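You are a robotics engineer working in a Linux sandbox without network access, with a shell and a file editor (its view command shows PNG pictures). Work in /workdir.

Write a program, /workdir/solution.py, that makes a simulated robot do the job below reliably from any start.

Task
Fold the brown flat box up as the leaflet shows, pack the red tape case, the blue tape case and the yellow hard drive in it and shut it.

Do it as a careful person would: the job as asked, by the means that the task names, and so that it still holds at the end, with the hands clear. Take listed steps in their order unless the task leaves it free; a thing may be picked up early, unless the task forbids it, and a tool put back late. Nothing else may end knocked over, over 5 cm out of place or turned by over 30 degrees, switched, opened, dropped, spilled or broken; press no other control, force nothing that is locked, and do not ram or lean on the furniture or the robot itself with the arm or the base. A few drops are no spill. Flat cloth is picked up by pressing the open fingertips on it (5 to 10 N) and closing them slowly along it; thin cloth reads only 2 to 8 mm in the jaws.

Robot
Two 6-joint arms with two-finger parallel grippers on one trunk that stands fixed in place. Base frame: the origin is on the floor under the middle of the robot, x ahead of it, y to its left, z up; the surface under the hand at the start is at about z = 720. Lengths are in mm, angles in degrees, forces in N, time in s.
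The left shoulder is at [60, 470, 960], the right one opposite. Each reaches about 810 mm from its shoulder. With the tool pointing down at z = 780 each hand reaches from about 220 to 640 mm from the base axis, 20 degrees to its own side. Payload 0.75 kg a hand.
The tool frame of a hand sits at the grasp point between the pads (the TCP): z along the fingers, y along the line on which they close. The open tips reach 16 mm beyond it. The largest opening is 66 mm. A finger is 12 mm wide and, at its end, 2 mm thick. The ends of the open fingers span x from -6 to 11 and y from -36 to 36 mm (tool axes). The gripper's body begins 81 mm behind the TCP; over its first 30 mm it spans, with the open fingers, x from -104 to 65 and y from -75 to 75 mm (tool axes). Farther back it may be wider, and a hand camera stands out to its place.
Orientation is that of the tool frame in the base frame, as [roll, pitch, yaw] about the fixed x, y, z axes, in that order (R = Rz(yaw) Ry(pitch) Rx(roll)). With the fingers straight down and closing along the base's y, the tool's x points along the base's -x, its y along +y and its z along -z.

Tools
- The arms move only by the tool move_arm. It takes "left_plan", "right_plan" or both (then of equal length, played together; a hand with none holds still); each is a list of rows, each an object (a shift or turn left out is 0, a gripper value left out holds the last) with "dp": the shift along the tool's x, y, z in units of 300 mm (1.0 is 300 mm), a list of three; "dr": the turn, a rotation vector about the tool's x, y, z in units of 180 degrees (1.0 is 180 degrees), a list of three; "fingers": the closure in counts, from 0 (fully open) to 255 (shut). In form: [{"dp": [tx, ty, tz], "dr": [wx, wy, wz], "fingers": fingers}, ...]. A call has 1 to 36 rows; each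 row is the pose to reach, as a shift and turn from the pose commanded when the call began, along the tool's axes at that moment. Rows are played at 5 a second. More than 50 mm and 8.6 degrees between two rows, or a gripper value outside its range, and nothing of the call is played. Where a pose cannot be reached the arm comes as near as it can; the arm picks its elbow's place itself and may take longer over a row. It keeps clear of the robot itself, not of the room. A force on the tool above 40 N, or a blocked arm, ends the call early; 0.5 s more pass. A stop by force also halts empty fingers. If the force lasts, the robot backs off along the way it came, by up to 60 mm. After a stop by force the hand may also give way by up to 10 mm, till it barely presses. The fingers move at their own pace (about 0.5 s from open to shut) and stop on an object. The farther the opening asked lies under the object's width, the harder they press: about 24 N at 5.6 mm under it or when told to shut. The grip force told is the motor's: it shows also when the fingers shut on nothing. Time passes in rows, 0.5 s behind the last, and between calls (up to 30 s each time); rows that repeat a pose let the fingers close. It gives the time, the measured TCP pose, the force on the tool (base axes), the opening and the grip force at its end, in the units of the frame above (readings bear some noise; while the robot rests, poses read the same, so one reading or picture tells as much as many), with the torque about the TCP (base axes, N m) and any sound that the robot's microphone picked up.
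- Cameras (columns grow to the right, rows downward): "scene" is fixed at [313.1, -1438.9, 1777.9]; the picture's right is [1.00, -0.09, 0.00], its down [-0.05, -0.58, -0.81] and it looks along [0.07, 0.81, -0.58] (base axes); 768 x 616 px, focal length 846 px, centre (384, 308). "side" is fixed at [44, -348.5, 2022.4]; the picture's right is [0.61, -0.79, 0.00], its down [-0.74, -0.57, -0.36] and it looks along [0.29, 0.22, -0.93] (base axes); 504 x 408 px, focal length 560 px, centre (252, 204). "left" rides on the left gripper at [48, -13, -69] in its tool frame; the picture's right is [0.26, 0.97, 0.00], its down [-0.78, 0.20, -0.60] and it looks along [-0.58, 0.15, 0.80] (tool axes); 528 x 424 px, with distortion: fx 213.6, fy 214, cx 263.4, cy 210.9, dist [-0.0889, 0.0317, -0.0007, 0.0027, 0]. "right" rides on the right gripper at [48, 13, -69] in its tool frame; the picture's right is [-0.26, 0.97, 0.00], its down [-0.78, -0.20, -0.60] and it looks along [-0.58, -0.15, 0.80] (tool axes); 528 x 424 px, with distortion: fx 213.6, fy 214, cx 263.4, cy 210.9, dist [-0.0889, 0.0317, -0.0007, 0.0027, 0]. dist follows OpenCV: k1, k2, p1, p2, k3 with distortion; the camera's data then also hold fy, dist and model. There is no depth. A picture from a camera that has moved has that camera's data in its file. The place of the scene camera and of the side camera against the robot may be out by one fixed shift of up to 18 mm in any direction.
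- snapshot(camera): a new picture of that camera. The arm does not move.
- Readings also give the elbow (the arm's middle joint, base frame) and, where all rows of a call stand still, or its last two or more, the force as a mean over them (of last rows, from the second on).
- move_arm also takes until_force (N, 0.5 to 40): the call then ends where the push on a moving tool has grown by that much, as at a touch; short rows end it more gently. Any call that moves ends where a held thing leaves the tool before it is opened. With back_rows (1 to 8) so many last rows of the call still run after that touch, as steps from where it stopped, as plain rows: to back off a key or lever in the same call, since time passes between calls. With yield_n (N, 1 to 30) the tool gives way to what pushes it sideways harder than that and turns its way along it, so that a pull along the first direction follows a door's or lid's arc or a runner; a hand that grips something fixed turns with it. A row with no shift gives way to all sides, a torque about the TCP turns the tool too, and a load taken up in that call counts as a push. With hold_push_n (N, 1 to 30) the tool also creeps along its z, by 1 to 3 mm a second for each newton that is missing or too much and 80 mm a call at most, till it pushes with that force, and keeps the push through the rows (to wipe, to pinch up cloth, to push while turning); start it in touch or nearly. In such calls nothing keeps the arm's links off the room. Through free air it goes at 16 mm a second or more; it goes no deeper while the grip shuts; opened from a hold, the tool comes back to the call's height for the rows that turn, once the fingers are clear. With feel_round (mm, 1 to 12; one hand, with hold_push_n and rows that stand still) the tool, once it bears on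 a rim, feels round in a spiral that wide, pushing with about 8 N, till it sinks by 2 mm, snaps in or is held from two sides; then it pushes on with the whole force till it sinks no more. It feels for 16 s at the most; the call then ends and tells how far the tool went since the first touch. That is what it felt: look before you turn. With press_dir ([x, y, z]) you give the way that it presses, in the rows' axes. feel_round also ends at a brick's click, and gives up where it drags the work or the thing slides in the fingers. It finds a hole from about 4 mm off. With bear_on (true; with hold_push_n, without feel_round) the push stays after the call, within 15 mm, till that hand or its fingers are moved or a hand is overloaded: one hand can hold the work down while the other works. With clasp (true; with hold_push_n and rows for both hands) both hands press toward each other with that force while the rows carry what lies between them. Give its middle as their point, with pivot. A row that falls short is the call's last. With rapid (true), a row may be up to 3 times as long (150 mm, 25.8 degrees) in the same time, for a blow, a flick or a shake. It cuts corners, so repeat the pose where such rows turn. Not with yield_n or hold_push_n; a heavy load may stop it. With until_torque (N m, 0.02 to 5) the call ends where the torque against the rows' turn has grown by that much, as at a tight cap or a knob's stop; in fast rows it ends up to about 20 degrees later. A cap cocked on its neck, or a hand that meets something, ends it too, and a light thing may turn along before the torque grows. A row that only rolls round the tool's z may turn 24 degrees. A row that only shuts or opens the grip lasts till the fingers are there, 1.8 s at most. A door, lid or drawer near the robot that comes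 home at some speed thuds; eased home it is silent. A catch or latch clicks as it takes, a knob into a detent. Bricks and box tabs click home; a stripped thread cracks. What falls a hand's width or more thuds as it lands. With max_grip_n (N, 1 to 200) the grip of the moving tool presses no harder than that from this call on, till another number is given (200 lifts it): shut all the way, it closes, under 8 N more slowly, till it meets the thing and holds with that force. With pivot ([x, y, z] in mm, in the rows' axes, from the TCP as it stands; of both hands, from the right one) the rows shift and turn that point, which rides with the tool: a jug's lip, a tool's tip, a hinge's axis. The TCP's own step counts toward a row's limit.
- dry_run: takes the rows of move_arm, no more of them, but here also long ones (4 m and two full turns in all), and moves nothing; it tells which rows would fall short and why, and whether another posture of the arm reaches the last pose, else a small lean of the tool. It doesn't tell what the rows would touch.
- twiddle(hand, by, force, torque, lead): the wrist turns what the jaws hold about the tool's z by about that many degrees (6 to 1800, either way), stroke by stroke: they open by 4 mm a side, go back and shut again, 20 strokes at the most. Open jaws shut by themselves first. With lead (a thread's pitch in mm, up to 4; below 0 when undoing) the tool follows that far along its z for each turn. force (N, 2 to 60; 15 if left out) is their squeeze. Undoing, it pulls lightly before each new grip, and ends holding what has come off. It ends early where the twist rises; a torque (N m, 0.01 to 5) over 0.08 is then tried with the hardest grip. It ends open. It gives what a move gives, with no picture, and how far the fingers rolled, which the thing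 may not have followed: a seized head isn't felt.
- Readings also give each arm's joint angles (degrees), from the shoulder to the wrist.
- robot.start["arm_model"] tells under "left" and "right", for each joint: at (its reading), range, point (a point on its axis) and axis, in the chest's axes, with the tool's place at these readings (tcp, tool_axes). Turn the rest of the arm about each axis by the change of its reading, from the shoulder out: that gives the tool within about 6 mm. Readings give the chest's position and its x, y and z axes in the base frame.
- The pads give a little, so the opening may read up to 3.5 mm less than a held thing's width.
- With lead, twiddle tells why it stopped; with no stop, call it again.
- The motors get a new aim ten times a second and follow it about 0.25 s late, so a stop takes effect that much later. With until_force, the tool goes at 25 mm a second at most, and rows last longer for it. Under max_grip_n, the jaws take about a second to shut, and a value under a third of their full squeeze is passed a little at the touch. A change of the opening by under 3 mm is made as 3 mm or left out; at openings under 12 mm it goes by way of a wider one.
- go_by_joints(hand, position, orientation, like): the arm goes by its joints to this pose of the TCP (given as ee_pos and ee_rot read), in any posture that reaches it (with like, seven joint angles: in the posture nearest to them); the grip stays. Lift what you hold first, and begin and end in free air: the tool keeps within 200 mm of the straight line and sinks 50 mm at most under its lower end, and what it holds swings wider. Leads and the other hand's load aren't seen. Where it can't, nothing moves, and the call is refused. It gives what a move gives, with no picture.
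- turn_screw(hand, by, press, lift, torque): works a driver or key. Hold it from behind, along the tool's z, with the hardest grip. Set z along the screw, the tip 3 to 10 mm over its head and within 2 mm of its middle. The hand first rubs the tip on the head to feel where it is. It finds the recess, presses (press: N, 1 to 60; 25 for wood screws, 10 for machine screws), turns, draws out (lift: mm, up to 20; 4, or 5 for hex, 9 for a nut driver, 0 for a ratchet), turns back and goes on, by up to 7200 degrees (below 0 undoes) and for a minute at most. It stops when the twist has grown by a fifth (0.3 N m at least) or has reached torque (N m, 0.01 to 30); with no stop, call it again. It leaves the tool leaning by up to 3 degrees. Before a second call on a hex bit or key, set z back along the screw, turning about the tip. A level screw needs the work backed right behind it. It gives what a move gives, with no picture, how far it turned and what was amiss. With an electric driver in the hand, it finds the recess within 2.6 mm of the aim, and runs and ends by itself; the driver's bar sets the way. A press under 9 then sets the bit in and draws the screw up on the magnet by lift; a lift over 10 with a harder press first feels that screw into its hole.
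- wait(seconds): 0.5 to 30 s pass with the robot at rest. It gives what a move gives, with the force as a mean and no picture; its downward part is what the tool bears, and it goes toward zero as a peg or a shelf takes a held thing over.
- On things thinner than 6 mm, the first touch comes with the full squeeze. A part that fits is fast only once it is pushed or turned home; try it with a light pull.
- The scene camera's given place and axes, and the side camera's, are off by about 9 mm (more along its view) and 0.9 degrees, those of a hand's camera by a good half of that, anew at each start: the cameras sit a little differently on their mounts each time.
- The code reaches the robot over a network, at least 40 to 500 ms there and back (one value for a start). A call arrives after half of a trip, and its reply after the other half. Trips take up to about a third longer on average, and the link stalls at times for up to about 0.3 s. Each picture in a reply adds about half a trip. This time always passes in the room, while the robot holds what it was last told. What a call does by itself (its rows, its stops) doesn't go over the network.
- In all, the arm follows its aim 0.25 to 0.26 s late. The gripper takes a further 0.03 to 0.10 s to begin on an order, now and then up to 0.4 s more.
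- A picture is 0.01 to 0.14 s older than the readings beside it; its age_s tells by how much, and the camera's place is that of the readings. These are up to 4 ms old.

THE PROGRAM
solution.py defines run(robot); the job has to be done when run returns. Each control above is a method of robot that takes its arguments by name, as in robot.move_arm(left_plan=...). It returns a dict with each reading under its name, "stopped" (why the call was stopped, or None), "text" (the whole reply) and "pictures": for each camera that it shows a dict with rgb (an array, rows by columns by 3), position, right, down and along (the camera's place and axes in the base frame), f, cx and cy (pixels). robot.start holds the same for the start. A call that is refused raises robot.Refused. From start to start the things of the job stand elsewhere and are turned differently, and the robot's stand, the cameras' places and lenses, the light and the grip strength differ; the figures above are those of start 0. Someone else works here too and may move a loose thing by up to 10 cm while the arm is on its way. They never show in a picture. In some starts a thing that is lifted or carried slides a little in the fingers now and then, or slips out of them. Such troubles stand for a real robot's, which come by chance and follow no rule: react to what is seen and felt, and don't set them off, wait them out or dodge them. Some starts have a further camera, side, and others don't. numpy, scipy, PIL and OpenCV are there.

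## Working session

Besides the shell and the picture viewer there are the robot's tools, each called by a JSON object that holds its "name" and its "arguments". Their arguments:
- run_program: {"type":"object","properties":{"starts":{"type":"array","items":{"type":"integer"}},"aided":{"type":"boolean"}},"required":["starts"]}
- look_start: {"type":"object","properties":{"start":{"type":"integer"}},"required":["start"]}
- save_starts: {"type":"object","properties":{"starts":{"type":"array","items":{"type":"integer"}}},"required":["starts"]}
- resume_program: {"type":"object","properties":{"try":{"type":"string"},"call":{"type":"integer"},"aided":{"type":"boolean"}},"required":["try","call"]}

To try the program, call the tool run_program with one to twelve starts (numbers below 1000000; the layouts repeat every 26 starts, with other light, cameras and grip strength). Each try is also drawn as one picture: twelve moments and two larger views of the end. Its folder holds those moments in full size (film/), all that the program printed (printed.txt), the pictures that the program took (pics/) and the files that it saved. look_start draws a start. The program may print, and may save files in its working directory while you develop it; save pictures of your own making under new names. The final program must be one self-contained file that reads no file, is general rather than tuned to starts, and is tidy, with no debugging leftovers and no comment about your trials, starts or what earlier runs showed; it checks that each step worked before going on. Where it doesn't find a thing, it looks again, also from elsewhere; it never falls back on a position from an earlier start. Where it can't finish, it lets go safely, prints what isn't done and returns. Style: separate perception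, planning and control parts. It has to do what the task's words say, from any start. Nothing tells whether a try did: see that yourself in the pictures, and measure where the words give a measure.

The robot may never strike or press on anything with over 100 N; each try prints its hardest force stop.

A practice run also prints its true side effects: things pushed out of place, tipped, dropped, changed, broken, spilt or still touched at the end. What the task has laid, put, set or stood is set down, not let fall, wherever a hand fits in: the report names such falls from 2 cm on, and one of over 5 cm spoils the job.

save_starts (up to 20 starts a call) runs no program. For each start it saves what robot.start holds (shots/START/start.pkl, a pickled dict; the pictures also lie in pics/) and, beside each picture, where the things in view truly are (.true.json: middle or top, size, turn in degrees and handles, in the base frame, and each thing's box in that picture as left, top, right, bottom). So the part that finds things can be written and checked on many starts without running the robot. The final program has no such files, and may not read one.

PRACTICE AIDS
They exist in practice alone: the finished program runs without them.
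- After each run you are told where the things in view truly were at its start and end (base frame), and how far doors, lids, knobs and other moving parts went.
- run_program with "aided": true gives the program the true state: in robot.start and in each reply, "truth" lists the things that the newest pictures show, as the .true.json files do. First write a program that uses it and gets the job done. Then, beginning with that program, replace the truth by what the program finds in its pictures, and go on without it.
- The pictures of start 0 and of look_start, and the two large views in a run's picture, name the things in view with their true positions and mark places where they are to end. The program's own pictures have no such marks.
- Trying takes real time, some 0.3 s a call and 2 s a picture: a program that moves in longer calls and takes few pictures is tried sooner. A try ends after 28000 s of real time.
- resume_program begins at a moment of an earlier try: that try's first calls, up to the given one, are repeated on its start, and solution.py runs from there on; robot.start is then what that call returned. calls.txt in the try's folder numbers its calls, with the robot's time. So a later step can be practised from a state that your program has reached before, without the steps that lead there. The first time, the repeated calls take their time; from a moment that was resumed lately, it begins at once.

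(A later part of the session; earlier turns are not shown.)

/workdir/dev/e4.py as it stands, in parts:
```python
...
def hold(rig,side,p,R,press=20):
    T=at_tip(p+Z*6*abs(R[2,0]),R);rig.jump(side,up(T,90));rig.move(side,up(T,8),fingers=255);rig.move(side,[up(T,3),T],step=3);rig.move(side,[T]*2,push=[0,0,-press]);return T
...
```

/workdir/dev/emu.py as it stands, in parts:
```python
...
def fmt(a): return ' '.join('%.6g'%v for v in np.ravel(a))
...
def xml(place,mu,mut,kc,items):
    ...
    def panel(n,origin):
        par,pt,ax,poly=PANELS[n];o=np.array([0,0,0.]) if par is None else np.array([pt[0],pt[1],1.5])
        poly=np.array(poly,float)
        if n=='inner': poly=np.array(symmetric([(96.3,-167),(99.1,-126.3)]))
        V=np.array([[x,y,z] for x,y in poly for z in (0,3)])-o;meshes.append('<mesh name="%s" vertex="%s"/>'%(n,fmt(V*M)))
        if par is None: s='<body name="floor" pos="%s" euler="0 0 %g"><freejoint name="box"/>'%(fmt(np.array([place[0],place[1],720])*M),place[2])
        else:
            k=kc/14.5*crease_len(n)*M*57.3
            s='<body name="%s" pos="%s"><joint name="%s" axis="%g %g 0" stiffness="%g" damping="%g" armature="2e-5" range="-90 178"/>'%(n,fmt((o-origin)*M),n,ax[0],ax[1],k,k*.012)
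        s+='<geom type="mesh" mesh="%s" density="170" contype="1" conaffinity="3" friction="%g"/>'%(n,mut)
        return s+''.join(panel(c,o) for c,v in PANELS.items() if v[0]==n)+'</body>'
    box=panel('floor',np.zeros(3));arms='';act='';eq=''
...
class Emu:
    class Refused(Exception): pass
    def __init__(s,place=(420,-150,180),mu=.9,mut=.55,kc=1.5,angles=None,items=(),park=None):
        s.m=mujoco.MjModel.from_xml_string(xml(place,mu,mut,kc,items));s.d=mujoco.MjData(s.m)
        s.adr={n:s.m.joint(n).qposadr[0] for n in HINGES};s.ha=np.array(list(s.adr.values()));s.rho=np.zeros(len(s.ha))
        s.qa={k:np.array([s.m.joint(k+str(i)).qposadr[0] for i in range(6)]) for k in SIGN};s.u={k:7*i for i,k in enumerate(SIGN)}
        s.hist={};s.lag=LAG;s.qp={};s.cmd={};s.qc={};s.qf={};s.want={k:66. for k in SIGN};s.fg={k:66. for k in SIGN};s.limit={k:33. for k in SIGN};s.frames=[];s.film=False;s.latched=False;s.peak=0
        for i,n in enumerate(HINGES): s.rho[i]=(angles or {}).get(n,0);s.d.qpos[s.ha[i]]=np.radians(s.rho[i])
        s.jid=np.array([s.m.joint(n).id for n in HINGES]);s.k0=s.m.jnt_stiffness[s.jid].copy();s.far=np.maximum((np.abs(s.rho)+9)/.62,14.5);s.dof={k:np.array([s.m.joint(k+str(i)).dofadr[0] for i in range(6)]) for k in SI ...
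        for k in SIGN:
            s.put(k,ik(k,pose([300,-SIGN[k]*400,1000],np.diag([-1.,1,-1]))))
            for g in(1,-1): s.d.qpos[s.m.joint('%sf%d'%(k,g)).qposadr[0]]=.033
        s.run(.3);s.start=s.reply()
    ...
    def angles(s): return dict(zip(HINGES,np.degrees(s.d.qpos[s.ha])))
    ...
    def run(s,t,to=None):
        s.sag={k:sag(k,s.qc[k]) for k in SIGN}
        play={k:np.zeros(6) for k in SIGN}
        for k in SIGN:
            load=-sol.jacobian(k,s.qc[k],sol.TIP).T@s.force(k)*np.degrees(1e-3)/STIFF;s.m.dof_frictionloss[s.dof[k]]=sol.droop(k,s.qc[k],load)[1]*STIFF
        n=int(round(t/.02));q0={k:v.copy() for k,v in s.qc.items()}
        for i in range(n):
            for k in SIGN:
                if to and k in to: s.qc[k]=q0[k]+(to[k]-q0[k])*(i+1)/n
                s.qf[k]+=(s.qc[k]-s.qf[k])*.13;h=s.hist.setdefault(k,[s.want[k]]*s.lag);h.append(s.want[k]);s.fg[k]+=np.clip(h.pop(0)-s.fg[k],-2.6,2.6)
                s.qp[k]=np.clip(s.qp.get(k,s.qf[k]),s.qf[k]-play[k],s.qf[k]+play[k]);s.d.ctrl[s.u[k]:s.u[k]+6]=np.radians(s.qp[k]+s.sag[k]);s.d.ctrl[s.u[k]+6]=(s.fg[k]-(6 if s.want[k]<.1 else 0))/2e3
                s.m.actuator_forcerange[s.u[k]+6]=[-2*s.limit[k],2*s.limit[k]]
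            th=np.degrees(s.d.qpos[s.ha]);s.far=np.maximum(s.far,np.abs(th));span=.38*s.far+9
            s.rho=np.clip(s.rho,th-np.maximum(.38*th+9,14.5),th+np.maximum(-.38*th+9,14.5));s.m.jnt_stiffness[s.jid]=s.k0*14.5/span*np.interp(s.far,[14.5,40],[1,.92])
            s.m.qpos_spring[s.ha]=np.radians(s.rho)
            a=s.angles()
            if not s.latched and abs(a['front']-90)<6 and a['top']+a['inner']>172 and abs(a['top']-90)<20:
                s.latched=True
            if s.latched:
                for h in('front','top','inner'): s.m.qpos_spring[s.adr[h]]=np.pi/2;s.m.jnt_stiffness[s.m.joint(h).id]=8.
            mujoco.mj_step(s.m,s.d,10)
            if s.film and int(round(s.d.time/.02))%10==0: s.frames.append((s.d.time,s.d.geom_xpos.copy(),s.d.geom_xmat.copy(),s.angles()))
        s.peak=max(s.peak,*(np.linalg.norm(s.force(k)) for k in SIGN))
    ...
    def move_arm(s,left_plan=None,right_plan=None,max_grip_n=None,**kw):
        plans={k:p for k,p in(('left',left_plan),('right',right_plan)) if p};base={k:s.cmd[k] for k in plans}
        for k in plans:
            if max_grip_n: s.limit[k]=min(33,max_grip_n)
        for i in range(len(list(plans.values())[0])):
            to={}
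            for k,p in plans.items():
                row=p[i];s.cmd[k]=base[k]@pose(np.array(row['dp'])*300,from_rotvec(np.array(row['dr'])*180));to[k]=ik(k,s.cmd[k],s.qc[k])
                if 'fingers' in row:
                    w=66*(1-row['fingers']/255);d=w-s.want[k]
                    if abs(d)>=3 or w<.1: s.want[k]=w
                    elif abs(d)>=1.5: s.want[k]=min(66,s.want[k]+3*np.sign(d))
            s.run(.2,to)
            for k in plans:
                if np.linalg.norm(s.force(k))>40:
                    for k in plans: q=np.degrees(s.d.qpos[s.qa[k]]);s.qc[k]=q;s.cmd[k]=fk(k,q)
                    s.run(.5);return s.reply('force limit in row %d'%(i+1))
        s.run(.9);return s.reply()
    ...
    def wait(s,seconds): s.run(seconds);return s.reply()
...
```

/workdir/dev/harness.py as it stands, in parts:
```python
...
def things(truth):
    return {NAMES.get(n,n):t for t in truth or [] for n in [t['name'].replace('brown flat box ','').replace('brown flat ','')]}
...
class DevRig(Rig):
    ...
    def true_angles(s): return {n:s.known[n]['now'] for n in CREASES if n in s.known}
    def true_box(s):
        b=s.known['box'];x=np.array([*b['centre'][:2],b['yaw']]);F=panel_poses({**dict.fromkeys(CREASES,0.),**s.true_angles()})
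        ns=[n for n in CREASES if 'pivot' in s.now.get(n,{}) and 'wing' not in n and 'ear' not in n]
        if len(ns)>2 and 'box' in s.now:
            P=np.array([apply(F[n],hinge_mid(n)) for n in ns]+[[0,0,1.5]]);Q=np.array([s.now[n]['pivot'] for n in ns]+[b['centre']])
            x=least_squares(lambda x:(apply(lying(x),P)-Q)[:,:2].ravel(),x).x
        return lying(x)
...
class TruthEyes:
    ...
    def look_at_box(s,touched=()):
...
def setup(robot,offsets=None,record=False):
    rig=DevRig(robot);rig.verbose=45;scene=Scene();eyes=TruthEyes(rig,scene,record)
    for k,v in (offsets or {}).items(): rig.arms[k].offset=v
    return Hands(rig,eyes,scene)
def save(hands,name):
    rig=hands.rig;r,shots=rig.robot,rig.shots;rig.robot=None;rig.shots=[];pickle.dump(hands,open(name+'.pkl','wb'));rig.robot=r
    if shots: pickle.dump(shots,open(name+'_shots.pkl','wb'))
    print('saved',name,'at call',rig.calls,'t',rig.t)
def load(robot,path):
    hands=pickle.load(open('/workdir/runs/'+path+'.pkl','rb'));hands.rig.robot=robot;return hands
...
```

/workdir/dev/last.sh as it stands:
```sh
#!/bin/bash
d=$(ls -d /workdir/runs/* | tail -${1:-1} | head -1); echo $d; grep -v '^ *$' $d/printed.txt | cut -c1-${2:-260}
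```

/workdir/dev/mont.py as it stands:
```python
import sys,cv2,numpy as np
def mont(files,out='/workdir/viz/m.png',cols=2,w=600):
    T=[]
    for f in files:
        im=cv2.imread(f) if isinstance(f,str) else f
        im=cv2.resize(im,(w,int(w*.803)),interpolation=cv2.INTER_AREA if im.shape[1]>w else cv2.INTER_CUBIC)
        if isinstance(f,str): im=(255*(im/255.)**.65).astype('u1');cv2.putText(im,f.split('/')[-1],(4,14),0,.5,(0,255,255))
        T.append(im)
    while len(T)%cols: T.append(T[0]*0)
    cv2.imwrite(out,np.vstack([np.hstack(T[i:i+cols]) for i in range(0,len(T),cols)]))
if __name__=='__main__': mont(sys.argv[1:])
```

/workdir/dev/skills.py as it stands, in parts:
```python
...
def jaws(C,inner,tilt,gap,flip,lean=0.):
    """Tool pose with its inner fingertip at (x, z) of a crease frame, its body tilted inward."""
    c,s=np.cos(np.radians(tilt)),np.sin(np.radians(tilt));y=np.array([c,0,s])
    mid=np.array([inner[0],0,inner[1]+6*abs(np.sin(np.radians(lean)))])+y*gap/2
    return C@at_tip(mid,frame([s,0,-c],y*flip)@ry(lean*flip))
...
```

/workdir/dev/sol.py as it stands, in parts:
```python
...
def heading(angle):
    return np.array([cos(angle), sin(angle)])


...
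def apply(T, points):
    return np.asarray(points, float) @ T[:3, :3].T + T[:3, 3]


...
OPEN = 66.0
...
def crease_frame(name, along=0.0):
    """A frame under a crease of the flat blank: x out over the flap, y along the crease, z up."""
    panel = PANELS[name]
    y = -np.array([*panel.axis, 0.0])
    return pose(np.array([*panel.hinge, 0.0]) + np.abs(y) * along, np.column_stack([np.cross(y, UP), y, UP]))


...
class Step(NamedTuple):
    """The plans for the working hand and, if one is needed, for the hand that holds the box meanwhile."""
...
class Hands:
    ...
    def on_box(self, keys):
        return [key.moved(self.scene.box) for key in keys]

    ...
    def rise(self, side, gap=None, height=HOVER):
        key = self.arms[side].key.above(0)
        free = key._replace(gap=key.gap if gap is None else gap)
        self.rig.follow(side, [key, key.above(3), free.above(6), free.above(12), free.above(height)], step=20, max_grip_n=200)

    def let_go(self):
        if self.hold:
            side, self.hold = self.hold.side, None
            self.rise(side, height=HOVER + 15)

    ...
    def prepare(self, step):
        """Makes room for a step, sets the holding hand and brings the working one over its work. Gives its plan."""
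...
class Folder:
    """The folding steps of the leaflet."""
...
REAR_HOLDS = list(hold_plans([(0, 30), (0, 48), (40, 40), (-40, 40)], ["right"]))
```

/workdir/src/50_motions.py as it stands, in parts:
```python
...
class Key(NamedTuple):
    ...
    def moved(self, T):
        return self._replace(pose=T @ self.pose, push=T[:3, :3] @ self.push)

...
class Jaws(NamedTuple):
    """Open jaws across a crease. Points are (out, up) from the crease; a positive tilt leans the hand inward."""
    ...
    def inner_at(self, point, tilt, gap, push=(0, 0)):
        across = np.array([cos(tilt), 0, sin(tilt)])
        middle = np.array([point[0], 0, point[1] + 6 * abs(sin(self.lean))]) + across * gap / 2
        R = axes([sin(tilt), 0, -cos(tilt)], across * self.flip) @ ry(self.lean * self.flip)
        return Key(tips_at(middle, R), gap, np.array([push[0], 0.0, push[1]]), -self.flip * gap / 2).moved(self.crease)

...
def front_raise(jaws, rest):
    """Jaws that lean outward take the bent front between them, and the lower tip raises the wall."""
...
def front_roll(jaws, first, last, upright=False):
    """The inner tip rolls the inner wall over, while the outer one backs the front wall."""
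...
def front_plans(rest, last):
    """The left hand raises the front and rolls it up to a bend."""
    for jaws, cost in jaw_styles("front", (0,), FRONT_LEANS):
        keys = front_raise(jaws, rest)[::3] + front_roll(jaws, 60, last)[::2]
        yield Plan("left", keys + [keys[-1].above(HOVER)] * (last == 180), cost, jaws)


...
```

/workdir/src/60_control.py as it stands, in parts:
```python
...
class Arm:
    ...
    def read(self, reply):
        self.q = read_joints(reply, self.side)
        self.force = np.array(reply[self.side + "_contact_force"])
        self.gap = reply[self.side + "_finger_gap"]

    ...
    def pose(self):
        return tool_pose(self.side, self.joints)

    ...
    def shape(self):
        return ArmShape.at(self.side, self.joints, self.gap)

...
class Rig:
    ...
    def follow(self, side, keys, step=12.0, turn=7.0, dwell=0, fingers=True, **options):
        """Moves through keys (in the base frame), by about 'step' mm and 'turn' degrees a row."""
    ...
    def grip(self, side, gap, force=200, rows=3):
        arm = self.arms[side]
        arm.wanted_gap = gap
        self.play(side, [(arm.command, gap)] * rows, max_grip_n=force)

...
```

```bash
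cd /workdir
cat > solution.py <<'E'
import sys; sys.path.insert(0,'/workdir/dev')
from harness import *
@guard
def run(robot):
    hands=load(robot,'034_start17/lift');rig=hands.rig;F=Folder(hands);S=hands.scene;rig.verbose=0
    hands.hold=[p for p in REAR_HOLDS if np.allclose(p.keys[-1].pose,hands.hold.keys[-1].pose)][0]
    rest=S.angles['front'];jaws=hands.prepare(Step(list(front_plans(rest, 180)), REAR_HOLDS)).style;print(jaws.flip,jaws.lean)
    keys=hands.on_box(front_raise(jaws,rest)+front_roll(jaws,60,140))
    rig.grip('left',OPEN,rows=1);rig.follow('left',keys[:2],step=20);rig.follow('left',keys[2:],step=8)
    rig.verbose=70
    def show(tag):
        a=rig.true_angles();print('   ',tag,[a[k] for k in ('front','top','inner')],'grip',rig.last['left_grasp_force'],rig.heard);return a['top']+a['inner']>176
    show('140');S.box=rig.true_box();save(hands,'r140')
    def key(z,tilt,gap,push=(0,0),out=-8):
        k=jaws.inner_at(np.array([out,z])-gap/2*heading(tilt),tilt,gap,push)._replace(at=0.)
        return k.moved(S.box)
    for tag,k in (('low open',key(12,0,32,(0,-4),-13)),('low',key(8,0,26,(0,0),-11)),('shut',key(8,0,0)),('push',key(8,0,0,(12,0),-5)),('lift',key(11,0,0,(12,4),-5)),
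                  ('tilt-',key(10,-8,0,(12,0),-5)),('tilt+',key(10,6,0,(12,0),-5)),('tilt-',key(10,-10,0,(18,0),-5))):
        rig.follow('left',[k],step=4,dwell=3)
        if show(tag): break
    hands.eyes.look_at_box()
    rig.grip('left',30,rows=2);hands.rise('left',30);hands.let_go();hands.eyes.look_at_box(['x']);show('end');save(hands,'front')
E
```

```text
(no output)
```

{"name": "resume_program", "arguments": {"try": "034_start17", "call": 436, "aided": true}}

```text
start 17: the program ran to its end; ended at 583 s after 28 calls; force stops 0; side effects: none; picture: runs/036_start17/film.png
truly, at the start (base frame, mm): brown flat box middle [400.0, -77.0, 721.0], turned -178.0 degrees; red tape case middle [481.0, 347.0, 740.0], turned 28.0 degrees; brown flat box inside top [400.0, -79.0, 723.0], turned -178.0 degrees; blue tape case middle [521.0, 272.0, 740.0], turned 28.0 degrees; yellow hard drive middle [561.0, 197.0, 740.0], turned 28.0 degrees; brown flat box right side middle [277.0, -81.0, 721.0], turned to 0.0 degrees (shut 90.0, open 0.0); brown flat box right front ear middle [274.0, 19.0, 721.0], turned to -0.0 degrees (shut 90.0, open 0.0); brown flat box right back ear middle [280.0, -178.0, 721.0], turned to 0.0 degrees (shut 90.0, open 0.0); brown flat box front wall middle [397.0, 21.0, 721.0], turned to -0.0 degrees (shut 90.0, open 0.0); brown flat box wall top middle [397.0, 46.0, 721.0], turned to -0.0 degrees (shut 90.0, open 0.0); brown flat box back wall middle [403.0, -176.0, 721.0], turned to -0.0 degrees (shut 90.0, open 0.0); brown flat box inner wall middle [396.0, 70.0, 721.0], turned to 0.0 degrees (shut 90.0, open 0.0); brown flat box right lid wing middle [293.0, -275.0, 721.0], turned to 0.0 degrees (shut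 90.0, open 0.0); brown flat box lid middle [406.0, -269.0, 721.0], turned to 0.0 degrees (shut 90.0, open 0.0); brown flat box left side middle [523.0, -74.0, 721.0], turned to 0.0 degrees (shut 90.0, open 0.0); small work board middle [521.0, 272.0, 726.0], turned 28.0 degrees
truly, at the end (base frame, mm): brown flat box middle [366.0, 56.0, 722.0], turned -152.0 degrees; red tape case middle [481.0, 347.0, 740.0], turned 28.0 degrees; brown flat box inside top [367.0, 55.0, 723.0], turned -152.0 degrees; blue tape case middle [521.0, 272.0, 740.0], turned 28.0 degrees; yellow hard drive middle [561.0, 197.0, 740.0], turned 28.0 degrees; brown flat box wall top middle [332.0, 122.0, 766.0], turned to 70.3 degrees (shut 90.0, open 0.0); brown flat box inner wall middle [334.0, 118.0, 746.0], turned to 107.5 degrees (shut 90.0, open 0.0); brown flat box front wall middle [331.0, 124.0, 743.0], turned to 89.6 degrees (shut 90.0, open 0.0); brown flat box right back ear middle [334.0, -49.0, 743.0], turned to 76.4 degrees (shut 90.0, open 0.0); brown flat box right side middle [276.0, 10.0, 743.0], turned to 90.4 degrees (shut 90.0, open 0.0); brown flat box left side middle [456.0, 103.0, 743.0], turned to 90.4 degrees (shut 90.0, open 0.0); brown flat box back wall middle [412.0, -31.0, 722.0], turned to -0.1 degrees (shut 90.0, open 0.0); brown flat box left back ear middle [472.0, 22.0, 743.0], turned to 73.4 degrees (shut 90.0, open 0.0); brown flat box lid middle [455.0, -113.0, 722.0], turned to 0.1 degrees (shut 90.0, open 0.0); brown flat box right lid wing middle [356.0, -168.0, 722.0], turned to 0.1 degrees (shut 90.0, open 0.0); brown flat box left lid wing middle [556.0, -63.0, 722.0], turned to 0.2 degrees (shut 90.0, open 0.0)
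truly, parts that move: brown flat box right side turns from 90 (shut) to 0 (open) degrees: 0 at the start, 0 to 90.4 on the way, 90.4 at the end; brown flat box right front ear turns from 90 (shut) to 0 (open) degrees: -0 at the start, -0 to 90 on the way, 89.6 at the end; brown flat box right back ear turns from 90 (shut) to 0 (open) degrees: 0 at the start, 0 to 76.6 on the way, 76.4 at the end; brown flat box front wall turns from 90 (shut) to 0 (open) degrees: -0 at the start, -0 to 90.6 on the way, 89.6 at the end; brown flat box wall top turns from 90 (shut) to 0 (open) degrees: -0 at the start, -0 to 98.3 on the way, 70.3 at the end; brown flat box back wall turns from 90 (shut) to 0 (open) degrees: -0 at the start, -0.7 to 2 on the way, -0.1 at the end; brown flat box inner wall turns from 90 (shut) to 0 (open) degrees: 0 at the start, 0 to 109.7 on the way, 107.5 at the end; brown flat box right lid wing turns from 90 (shut) to 0 (open) degrees: 0 at the start, 0 to 0.1 on the way, 0.1 at the end
```

```bash
/workdir/dev/last.sh 1 200
```

```text
/workdir/runs/036_start17
1 24
    140 [88.2, 98.3, 45.7] grip 1.1 
saved r140 at call 444 t 558.6
445 l7 tip [1 -64 15] miss [1 -0 0] F [3 -5 8] gap 31 | box [365, 56] -152.0 fr=88 to=98 in=48 rs=90 rfe=90 ls=90 lfe=90
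    low open [88.3, 98.2, 48.4] grip 1.9 
TEXT 446 stopped in row 3 (left hand): the held thing left the tool; the commanded pose is now the measured one
446 l5 tip [2 -67 14] miss [1 -2 3] F [2 -4 -0] gap 24 | box [365, 56] -152.0 in=58
447 l3 tip [2 -66 15] miss [-1 1 4] F [-1 -2 -1] gap 26 | box [366, 55] -153.0 in=55
    low [88.6, 97.7, 54.6] grip 5.1 
448 l4 tip [2 -68 17] miss [-2 4 7] F [-3 3 -4] gap 21 | box [368, 54] -154.0 tilt1 in=62
    shut [88.5, 96.3, 61.8] grip 31.1 
449 l5 tip [1 -68 15] miss [-0 -2 5] F [-2 8 10] gap 21 | box [363, 61] -154.0 to=96
    push [88.5, 95.5, 63.0] grip 31.3 
450 l4 tip [2 -68 20] miss [-0 -4 7] F [-1 3 -3] gap 20 | box [362, 63] -153.0 tilt2 to=93 in=67
    lift [88.5, 92.7, 67.0] grip 29.0 
451 l5 tip [2 -70 16] miss [1 -6 4] F [-0 3 1] gap 17 | box [361, 63] -153.0 to=86 in=78
    tilt- [88.3, 85.7, 77.8] grip 33.3 
452 l6 tip [1 -70 20] miss [-1 -5 7] F [2 -6 6] gap 18 | box [363, 63] -153.0 tilt1 to=79 in=85
    tilt+ [90.6, 79.2, 84.7] grip 33.0 
453 l6 tip [1 -73 17] miss [0 -7 5] F [-3 9 4] gap 10 | box [363, 61] -152.0 tilt1 to=70 in=110
    tilt- [89.9, 70.4, 109.7] grip 33.2 
458 l2 tip [2 -76 16] miss [1 -10 4] F [-1 3 -0] gap 30 | box [363, 62] -152.0 
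464 look box [366, 56] -152.0 
Traceback (most recent call last):
  File "/workdir/dev/harness.py", line 71, in run
    try: main(robot)
         ~~~~^^^^^^^
  File "solution.py", line 22, in run
    rig.grip('left',30,rows=2);hands.rise('left',30);hands.let_go();hands.eyes.look_at_box(['x']);show('end');save(hands,'front')
                                                                                                  ~~~~^^^^^^^
  File "solution.py", line 12, in show
    a=rig.true_angles();print('   ',tag,[a[k] for k in ('front','top','inner')],'grip',rig.last['left_grasp_force'],rig.heard);return a['top']+a['inner']>176
                                                                                       ~~~~~~~~^^^^^^^^^^^^^^^^^^^^
KeyError: 'left_grasp_force'
```

```bash
cd /workdir/runs/036_start17; ls pics | tr '\n' ' '; python3 - <<'E'
import sys;sys.path.insert(0,'/workdir/dev')
from mont import *
import glob
f=sorted(glob.glob('pics/*.png'))
mont([x for x in f if 'right' in x or 'left' in x][-4:],w=700)
E
```

```text
486_side.json 486_side.png 488_left.json 488_left.png 489_right.json 489_right.png 490_scene.json 490_scene.png 491_side.json 491_side.png 504_left.json 504_left.png 505_right.json 505_right.png 506_scene.json 506_scene.png 507_side.json 507_side.png 511_left.json 511_left.png 512_right.json 512_right.png 513_scene.json 513_scene.png 514_side.json 514_side.png 
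```

View /workdir/viz/m.png

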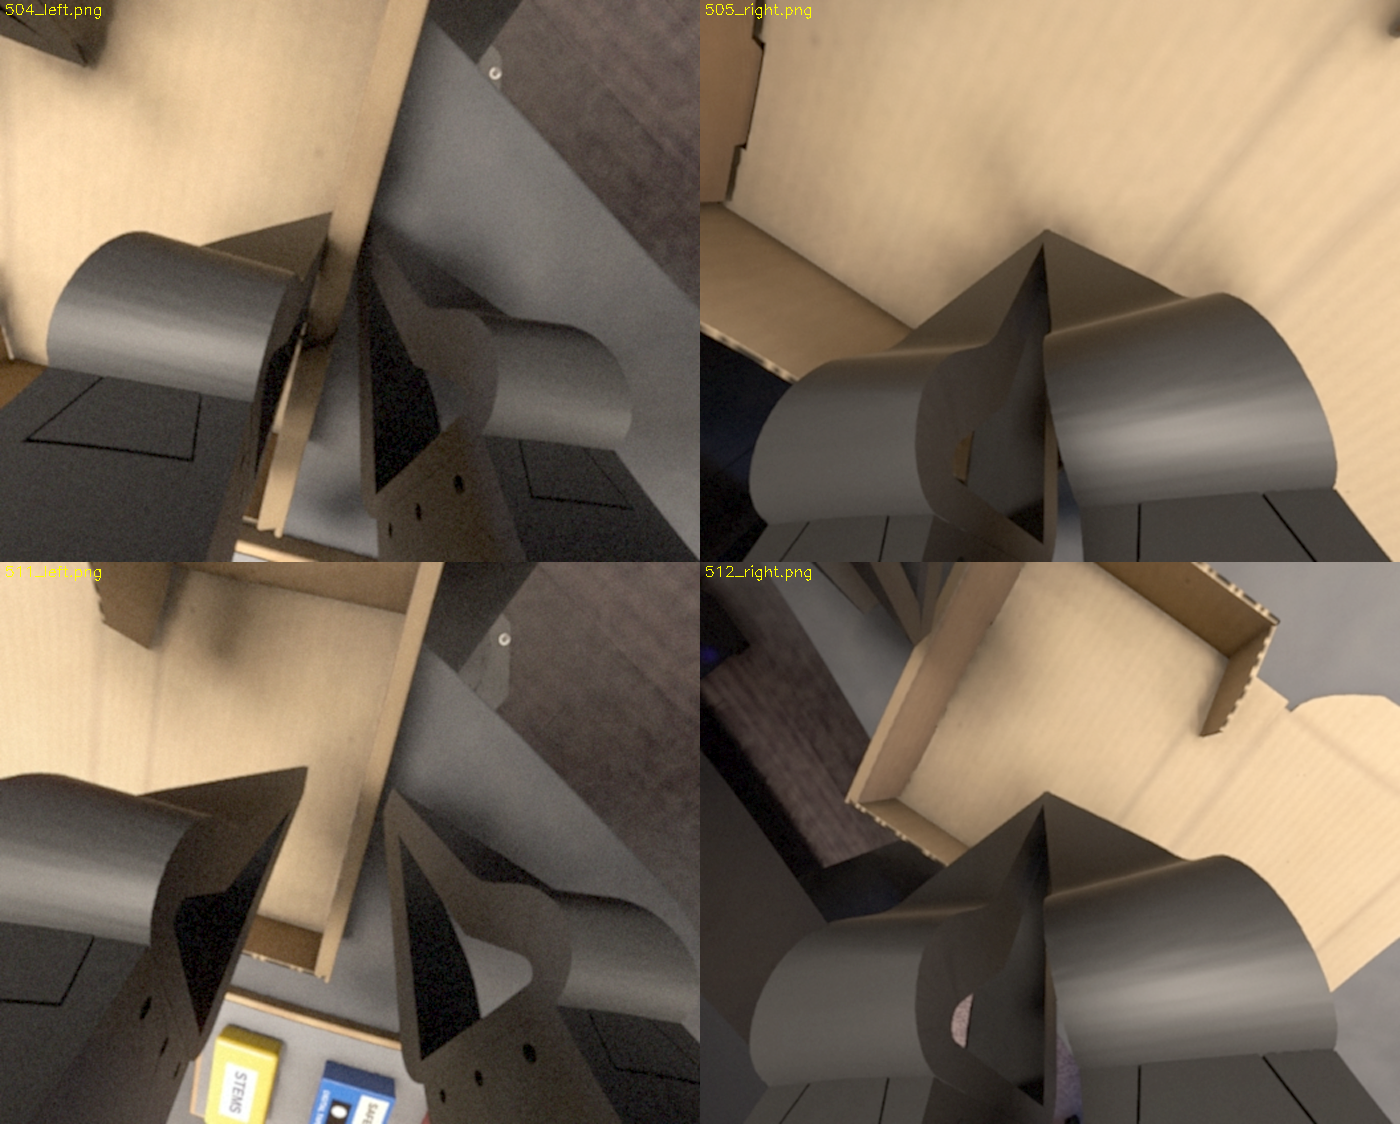

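```bash
cd /workdir; python3 - <<'E'
import sys;sys.path.insert(0,'/workdir/dev')
from harness import *
from mont import *
sh=pickle.load(open('runs/032_start17/sides_shots.pkl','rb'))
def ortho(p,B,x0,x1,y0,y1,z,s):
    X,Y=np.meshgrid(np.arange(x0,x1,1/s),np.arange(y0,y1,1/s));P=apply(B,np.stack([X,Y,X*0+z],-1).reshape(-1,3))
    C=(P-p['position'])@np.array([p['right'],p['down'],p['along']]).T
    K=np.array([[p['f'],0,p['cx']],[0,p.get('fy',p['f']),p['cy']],[0,0,1]])
    uv=cv2.projectPoints(C,np.zeros(3),np.zeros(3),K,np.array(p.get('dist',[0]*5),float))[0].reshape(*X.shape,2).astype('f4')
    return cv2.remap(p['rgb'][...,::-1],uv[...,0],uv[...,1],cv2.INTER_CUBIC)
T=[ortho(p,B,-130,130,-190,-20,3,2.6) for c,cam,p,q,B,a in sh if cam=='right'][2:5:2]
a=cv2.imread('runs/036_start17/pics/505_right.png')[0:170,0:130];b=cv2.imread('runs/036_start17/pics/512_right.png')[40:210,110:240]
T+= [cv2.resize(x,T[0].shape[1::-1],interpolation=cv2.INTER_CUBIC) for x in (a,b)]
cv2.imwrite('viz/m.png',(255*(np.vstack([np.hstack(T[:2]),np.hstack(T[2:])])/255.)**.8).astype('u1'))
E
```

```text
<stdin>:9: RuntimeWarning: overflow encountered in cast
```

View /workdir/viz/m.png

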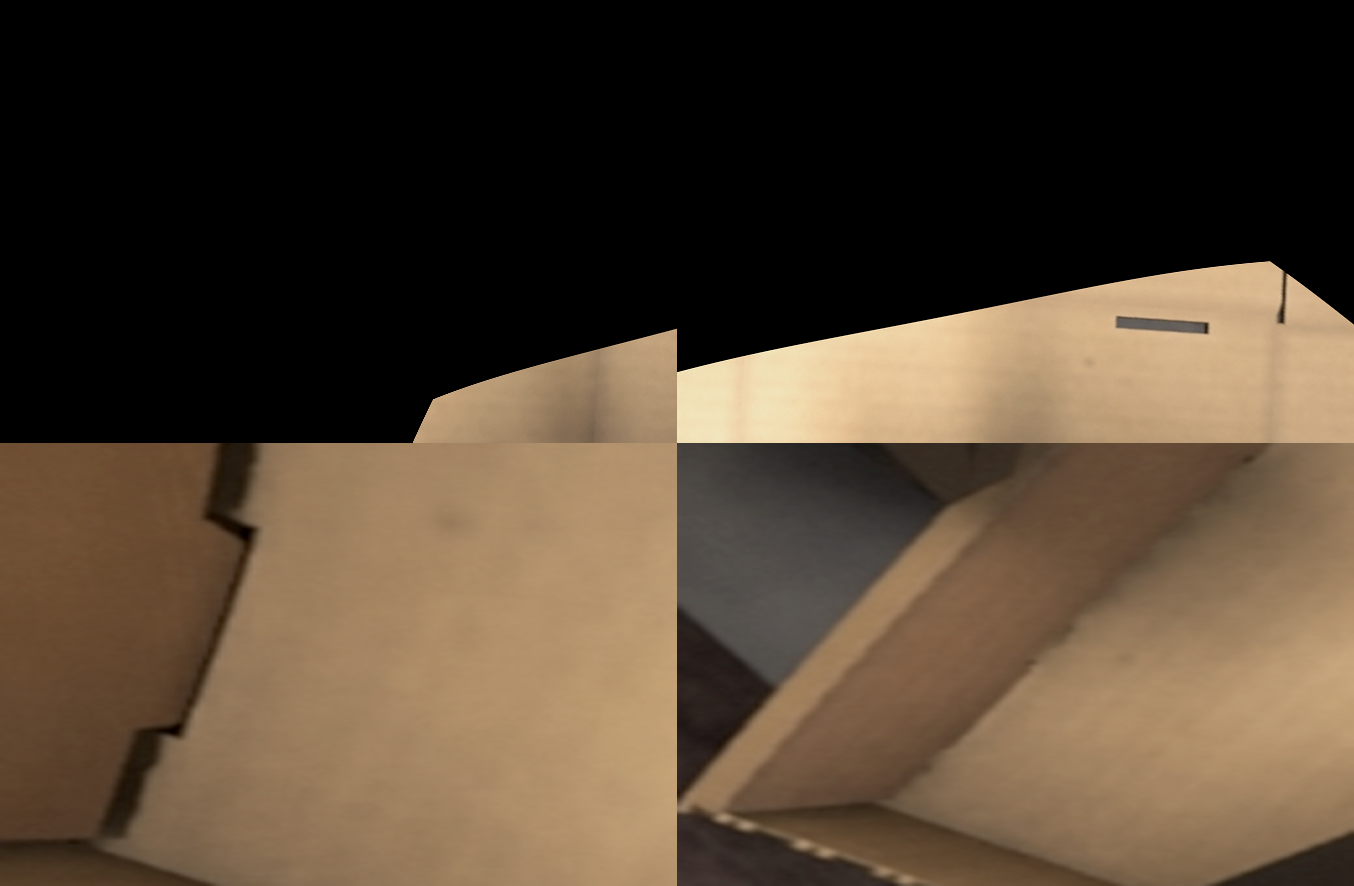

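```bash
cd /workdir; cat > solution.py <<'E'
import sys; sys.path.insert(0,'/workdir/dev')
from harness import *
@guard
def run(robot):
    hands=load(robot,'036_start17/r140');rig=hands.rig;F=Folder(hands);S=hands.scene
    jaws=Jaws(crease_frame('front'),1,24);rig.verbose=70
    def show(tag):
        a=rig.true_angles();print('   ',tag,[a[k] for k in ('front','top','inner')],'grip',rig.last.get('left_grasp_force'),rig.heard);return a['top']+a['inner']>176
    def key(z,tilt,gap,push=(0,0),out=-8):
        k=jaws.inner_at(np.array([out,z])-gap/2*heading(tilt),tilt,gap,push)._replace(at=0.)
        return k.moved(S.box)
    rig.follow('left',[key(13,0,33,(0,-6),-14),key(3,0,37,(0,-8),-16)],step=4,dwell=2);show('down')
    rig.follow('left',[key(3,0,12,(0,-6),-4),key(3,0,0,(0,-6),-4)],step=3,dwell=3,max_grip_n=24)
    if not show('shut 24'):
      for t in (-7,3,-7,3):
        rig.follow('left',[key(4,t,0,(8,-6),-4)],step=4,dwell=2)
        if show('tilt %d'%t): break
    rig.grip('left',0,force=11);show('ease')
    rig.grip('left',30,rows=2);show('open');hands.rise('left',30);hands.let_go();hands.eyes.look_at_box(['x']);show('end');save(hands,'front')
E
```

```text
(no output)
```

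{"name": "resume_program", "arguments": {"try": "036_start17", "call": 444, "aided": true}}

```text
start 17: the program ran to its end; ended at 579 s after 14 calls; force stops 0; side effects: none; picture: runs/037_start17/film.png
truly, at the start (base frame, mm): brown flat box middle [400.0, -77.0, 721.0], turned -178.0 degrees; red tape case middle [481.0, 347.0, 740.0], turned 28.0 degrees; brown flat box inside top [400.0, -79.0, 723.0], turned -178.0 degrees; blue tape case middle [521.0, 272.0, 740.0], turned 28.0 degrees; yellow hard drive middle [561.0, 197.0, 740.0], turned 28.0 degrees; brown flat box right side middle [277.0, -81.0, 721.0], turned to 0.0 degrees (shut 90.0, open 0.0); brown flat box right front ear middle [274.0, 19.0, 721.0], turned to -0.0 degrees (shut 90.0, open 0.0); brown flat box right back ear middle [280.0, -178.0, 721.0], turned to 0.0 degrees (shut 90.0, open 0.0); brown flat box front wall middle [397.0, 21.0, 721.0], turned to -0.0 degrees (shut 90.0, open 0.0); brown flat box wall top middle [397.0, 46.0, 721.0], turned to -0.0 degrees (shut 90.0, open 0.0); brown flat box back wall middle [403.0, -176.0, 721.0], turned to -0.0 degrees (shut 90.0, open 0.0); brown flat box inner wall middle [396.0, 70.0, 721.0], turned to 0.0 degrees (shut 90.0, open 0.0); brown flat box right lid wing middle [293.0, -275.0, 721.0], turned to 0.0 degrees (shut 90.0, open 0.0); brown flat box lid middle [406.0, -269.0, 721.0], turned to 0.0 degrees (shut 90.0, open 0.0); brown flat box left side middle [523.0, -74.0, 721.0], turned to 0.0 degrees (shut 90.0, open 0.0); small work board middle [521.0, 272.0, 726.0], turned 28.0 degrees
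truly, at the end (base frame, mm): brown flat box middle [358.0, 61.0, 721.0], turned -151.0 degrees; red tape case middle [481.0, 347.0, 740.0], turned 28.0 degrees; brown flat box inside top [359.0, 60.0, 723.0], turned -151.0 degrees; blue tape case middle [521.0, 272.0, 740.0], turned 28.0 degrees; yellow hard drive middle [561.0, 197.0, 740.0], turned 28.0 degrees; brown flat box inner wall middle [319.0, 132.0, 767.0], turned to 37.6 degrees (shut 90.0, open 0.0); brown flat box wall top middle [308.0, 151.0, 757.0], turned to 73.9 degrees (shut 90.0, open 0.0); brown flat box front wall middle [314.0, 141.0, 738.0], turned to 49.4 degrees (shut 90.0, open 0.0); brown flat box right back ear middle [328.0, -45.0, 743.0], turned to 76.6 degrees (shut 90.0, open 0.0); brown flat box left front ear middle [387.0, 163.0, 743.0], turned to 87.2 degrees (shut 90.0, open 0.0); brown flat box right front ear middle [257.0, 91.0, 743.0], turned to 87.2 degrees (shut 90.0, open 0.0); brown flat box right side middle [269.0, 12.0, 743.0], turned to 90.3 degrees (shut 90.0, open 0.0); brown flat box back wall middle [406.0, -25.0, 722.0], turned to 0.1 degrees (shut 90.0, open 0.0); brown flat box left side middle [447.0, 111.0, 743.0], turned to 90.3 degrees (shut 90.0, open 0.0); brown flat box left back ear middle [465.0, 29.0, 743.0], turned to 73.5 degrees (shut 90.0, open 0.0); brown flat box lid middle [451.0, -106.0, 722.0], turned to -0.2 degrees (shut 90.0, open 0.0)
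truly, parts that move: brown flat box right side turns from 90 (shut) to 0 (open) degrees: 0 at the start, 0 to 90.4 on the way, 90.3 at the end; brown flat box right front ear turns from 90 (shut) to 0 (open) degrees: -0 at the start, -0 to 89.5 on the way, 87.2 at the end; brown flat box right back ear turns from 90 (shut) to 0 (open) degrees: 0 at the start, 0 to 76.6 on the way, 76.6 at the end; brown flat box front wall turns from 90 (shut) to 0 (open) degrees: -0 at the start, -0 to 88.5 on the way, 49.4 at the end; brown flat box wall top turns from 90 (shut) to 0 (open) degrees: -0 at the start, -0 to 98.3 on the way, 73.9 at the end; brown flat box back wall turns from 90 (shut) to 0 (open) degrees: -0 at the start, -0 to 0.3 on the way, 0.1 at the end; brown flat box inner wall turns from 90 (shut) to 0 (open) degrees: 0 at the start, 0 to 67.7 on the way, 37.6 at the end; brown flat box right lid wing turns from 90 (shut) to 0 (open) degrees: 0 at the start, 0 to 0 on the way, 0 at the end
```

```bash
/workdir/dev/last.sh 1 200
```

```text
/workdir/runs/037_start17
445 l9 tip [-0 -62 5] miss [0 -1 -1] F [3 -13 15] gap 37 | box [365, 56] -152.0 fr=88 to=98 in=42 rs=90 rfe=90 ls=90 lfe=90
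    down [88.0, 97.6, 42.2] grip 0.0 
446 l8 tip [0 -66 4] miss [2 3 -1] F [1 5 1] gap 25 | box [362, 58] -152.0 in=59
    shut 24 [88.5, 97.8, 59.2] grip 14.8 
447 l4 tip [0 -66 4] miss [5 -1 -3] F [1 16 1] gap 24 | box [358, 61] -151.0 in=62
    tilt -7 [88.5, 95.8, 62.5] grip 17.1 
448 l4 tip [-0 -67 5] miss [5 -3 -1] F [5 1 10] gap 24 | box [357, 61] -151.0 to=95
    tilt 3 [88.5, 95.1, 63.5] grip 21.1 
449 l4 tip [-0 -67 3] miss [5 -2 -3] F [1 16 0] gap 23 | box [357, 61] -151.0 in=67
    tilt -7 [88.5, 92.7, 66.9] grip 17.5 
450 l4 tip [-0 -67 5] miss [5 -3 -1] F [4 2 9] gap 24 | box [357, 62] -151.0 to=92
    tilt 3 [88.5, 92.3, 67.5] grip 19.1 
451 l3 tip [-0 -67 5] miss [5 -3 -1] F [4 2 10] gap 24 | box [357, 62] -151.0 
    ease [88.5, 92.2, 67.7] grip 10.8 
452 l2 tip [-0 -67 6] miss [5 -3 -0] F [1 0 -2] gap 30 | box [357, 62] -151.0 to=95 in=60
    open [88.4, 94.8, 60.0] grip 1.5 
453 l8 tip [-4 -67 61] miss [2 -2 -0] F [0 -0 -2] gap 30 | box [357, 61] -151.0 fr=50 to=74 in=38
458 look box [358, 61] -151.0 
    end [49.4, 73.9, 37.6] grip None 
saved front at call 458 t 577.7
```

```bash
cd /workdir/dev
python3 - <<'E'
p='emu.py';s=open(p).read()
s=s.replace('''        s+='<geom type="mesh" mesh="%s" density="170" contype="1" conaffinity="3" friction="%g"/>'%(n,mut)
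''','''        G='density="170" contype="1" conaffinity="3" friction="%g"'%mut
        box=lambda x0,x1,y0,y1:'<geom type="box" pos="%s" size="%s" %s/>'%(fmt((np.array([(x0+x1)/2,(y0+y1)/2,1.5])-o)*M),fmt(np.array([x1-x0,y1-y0,3])*M/2),G)
        if n=='floor': s+=box(-101.5,101.5,-67.4,76.5)+box(-101.5,101.5,-76.5,-71.9)+box(-39,39,-71.9,-67.4)+box(74,101.5,-71.9,-67.4)+box(-101.5,-74,-71.9,-67.4)
        else: s+='<geom type="mesh" mesh="%s" %s/>'%(n,G)
        if n=='inner': s+=box(40,73,-169.9,-167)+box(-73,-40,-169.9,-167)
''')
a=s.index("            if not s.latched and");b=s.index("            mujoco.mj_step")
s=s[:a]+"            s.latched=abs(a['front']-90)<6 and a['top']+a['inner']>174 and a['top']>80\n"+s[b:]
s=s.replace("items=(),park=None):","items=(),park=None,grip=33.):\n        s.grip=grip").replace("s.limit={k:33. for k in SIGN}","s.limit={k:grip for k in SIGN}").replace("min(33,max_grip_n)","min(s.grip,max_grip_n)")
open(p,'w').write(s)
E
cat > f6.py <<'E'
from harness import *
from emu import Emu
import io,contextlib
def start(place=(360,60,-150),sides=(88,88),top=73,front=28,mu=.9,mut=.55,kc=1.5,grip=33,err=(0,0,0),upto=140):
    A=dict(sideR=sides[0],sideL=sides[1],fearR=74,fearL=74,bearR=74,bearL=74,top=top,front=front)
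    robot=Emu(place,mu=mu,mut=mut,kc=kc,angles=A,grip=grip);robot.film=True;hands=setup(robot);rig=hands.rig;rig.verbose=0
    look=hands.eyes.look_at_box
    def noisy(touched=()): look();hands.scene.box=hands.scene.box@pose([0,err[0],err[1]]);hands.scene.angles['top']+=err[2]
    hands.eyes.look_at_box=noisy;noisy()
    return robot,hands
def ang(robot): a=robot.angles();return '%.0f/%.0f/%.0f'%(a['front'],a['top'],a['inner'])
def real(kind,**kw):
    robot,hands=start(**kw);rig=hands.rig;S=hands.scene
    jaws=hands.prepare(Step(list(front_plans(28,180)),REAR_HOLDS)).style
    keys=hands.on_box(front_raise(jaws,28)+front_roll(jaws,60,140))
    rig.grip('left',OPEN,rows=1);rig.follow('left',keys[:2],step=20);rig.follow('left',keys[2:],step=8);hands.eyes.look_at_box();out=[ang(robot)]
    def key(z,tilt,gap,push=(0,0),out=-8): return jaws.inner_at(np.array([out,z])-gap/2*heading(tilt),tilt,gap,push)._replace(at=0.).moved(S.box)
    if kind==0: K=[key(12,0,32,(0,-4),-13),key(8,0,26,(0,0),-11),key(8,0,0),key(8,0,0,(12,0),-5),key(11,0,0,(12,4),-5),key(10,-8,0,(12,0),-5),key(10,6,0,(12,0),-5),key(10,-10,0,(18,0),-5),key(10,0,30)]
    else: robot.grip=robot.limit['left']=19;K=[key(3,0,37,(0,-8),-16),key(3,0,0,(0,-6),-4)]+[key(4,t,0,(8,-6),-4) for t in(-7,3,-7,3)]
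    for k in K: rig.follow('left',[k],step=4,dwell=3);out.append(ang(robot))
    return ' '.join(out)
def job(a): return real(a[0],**a[1])
if __name__=='__main__':
    import multiprocessing as mp
    J=[(k,kw) for k in(0,1) for kw in(dict(),dict(kc=1.9),dict(kc=1.2),dict(mut=.75))]
    for j,r in zip(J,mp.Pool(2).map(job,J,1)): print(j,r)
E
time python3 f6.py
```

```text
multiprocessing.pool.RemoteTraceback: 
"""
Traceback (most recent call last):
  File "/workdir/dev/f6.py", line 22, in job
    def job(a): return real(a[0],**a[1])
                       ~~~~^^^^^^^^^^^^^
  File "/workdir/dev/f6.py", line 20, in real
    for k in K: rig.follow('left',[k],step=4,dwell=3);out.append(ang(robot))
                ~~~~~~~~~~^^^^^^^^^^^^^^^^^^^^^^^^^^^
  File "/workdir/dev/sol.py", line 1027, in follow
    self.play(side, rows + rows[-1:] * dwell, **options)
    ~~~~~~~~~^^^^^^^^^^^^^^^^^^^^^^^^^^^^^^^^^^^^^^^^^^^
  File "/workdir/dev/sol.py", line 1055, in play
    raise Mishap(f"the {side} arm was stopped: {stop}")
sol.Mishap: the left arm was stopped: force limit in row 6
"""

The above exception was the direct cause of the following exception:

Traceback (most recent call last):
  File "/workdir/dev/f6.py", line 26, in <module>
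    for j,r in zip(J,mp.Pool(2).map(job,J,1)): print(j,r)
                     ~~~~~~~~~~~~~~^^^^^^^^^
sol.Mishap: the left arm was stopped: force limit in row 6

real	0m25.821s
user	0m49.895s
sys	0m0.193s
```

```bash
cd /workdir/dev; python3 - <<'E'
s=open('f6.py').read()
s=s.replace("    for k in K: rig.follow('left',[k],step=4,dwell=3);out.append(ang(robot))","""    for k in K:
        try: rig.follow('left',[k],step=4,dwell=3);out.append(ang(robot))
        except Mishap: out.append('!')""")
open('f6.py','w').write(s)
E
time python3 f6.py
```

```text
(0, {}) 89/96/37 90/96/39 89/96/50 88/92/70 88/87/80 88/81/91 88/78/99 91/94/87 88/94/85 89/94/85
(0, {'kc': 1.9}) 60/99/12 63/100/7 67/97/5 64/98/6 57/101/9 57/102/8 42/108/8 44/107/7 79/8/-3 77/30/1
(0, {'kc': 1.2}) 89/95/39 90/95/43 89/95/53 88/89/76 88/80/91 89/75/106 88/75/103 91/93/88 88/93/86 89/93/86
(0, {'mut': 0.75}) 88/95/37 90/96/39 89/96/49 88/93/70 88/89/76 88/80/92 88/78/100 91/95/86 88/94/85 89/94/85
(1, {}) 89/96/37 89/95/41 87/92/47 85/81/61 87/86/54 85/75/69 87/83/59
(1, {'kc': 1.9}) 60/99/12 ! ! 48/74/-0 59/72/-1 49/72/-1 60/71/-1
(1, {'kc': 1.2}) 89/95/39 88/94/43 87/89/51 85/74/71 87/81/62 85/68/78 87/77/67
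(1, {'mut': 0.75}) 88/95/37 89/95/41 87/92/46 86/82/60 87/86/55 85/75/70 86/81/62
real	0m27.848s
user	0m54.034s
sys	0m0.100s
```

```bash
cd /workdir; cat > solution.py <<'E'
import time
def run(robot):
    t=time.time()
    r=robot.move_arm(left_plan=[{'fingers':255}]*6,right_plan=[{'fingers':255}]*6)
    print('grip',r['left_grasp_force'],r['right_grasp_force'],r['left_finger_gap'])
    robot.wait(seconds=30)
    print('clock',t%1000,time.time()%1000)
    import sys; sys.path.insert(0,'/workdir/dev'); import sol
E
```

```text
(no output)
```

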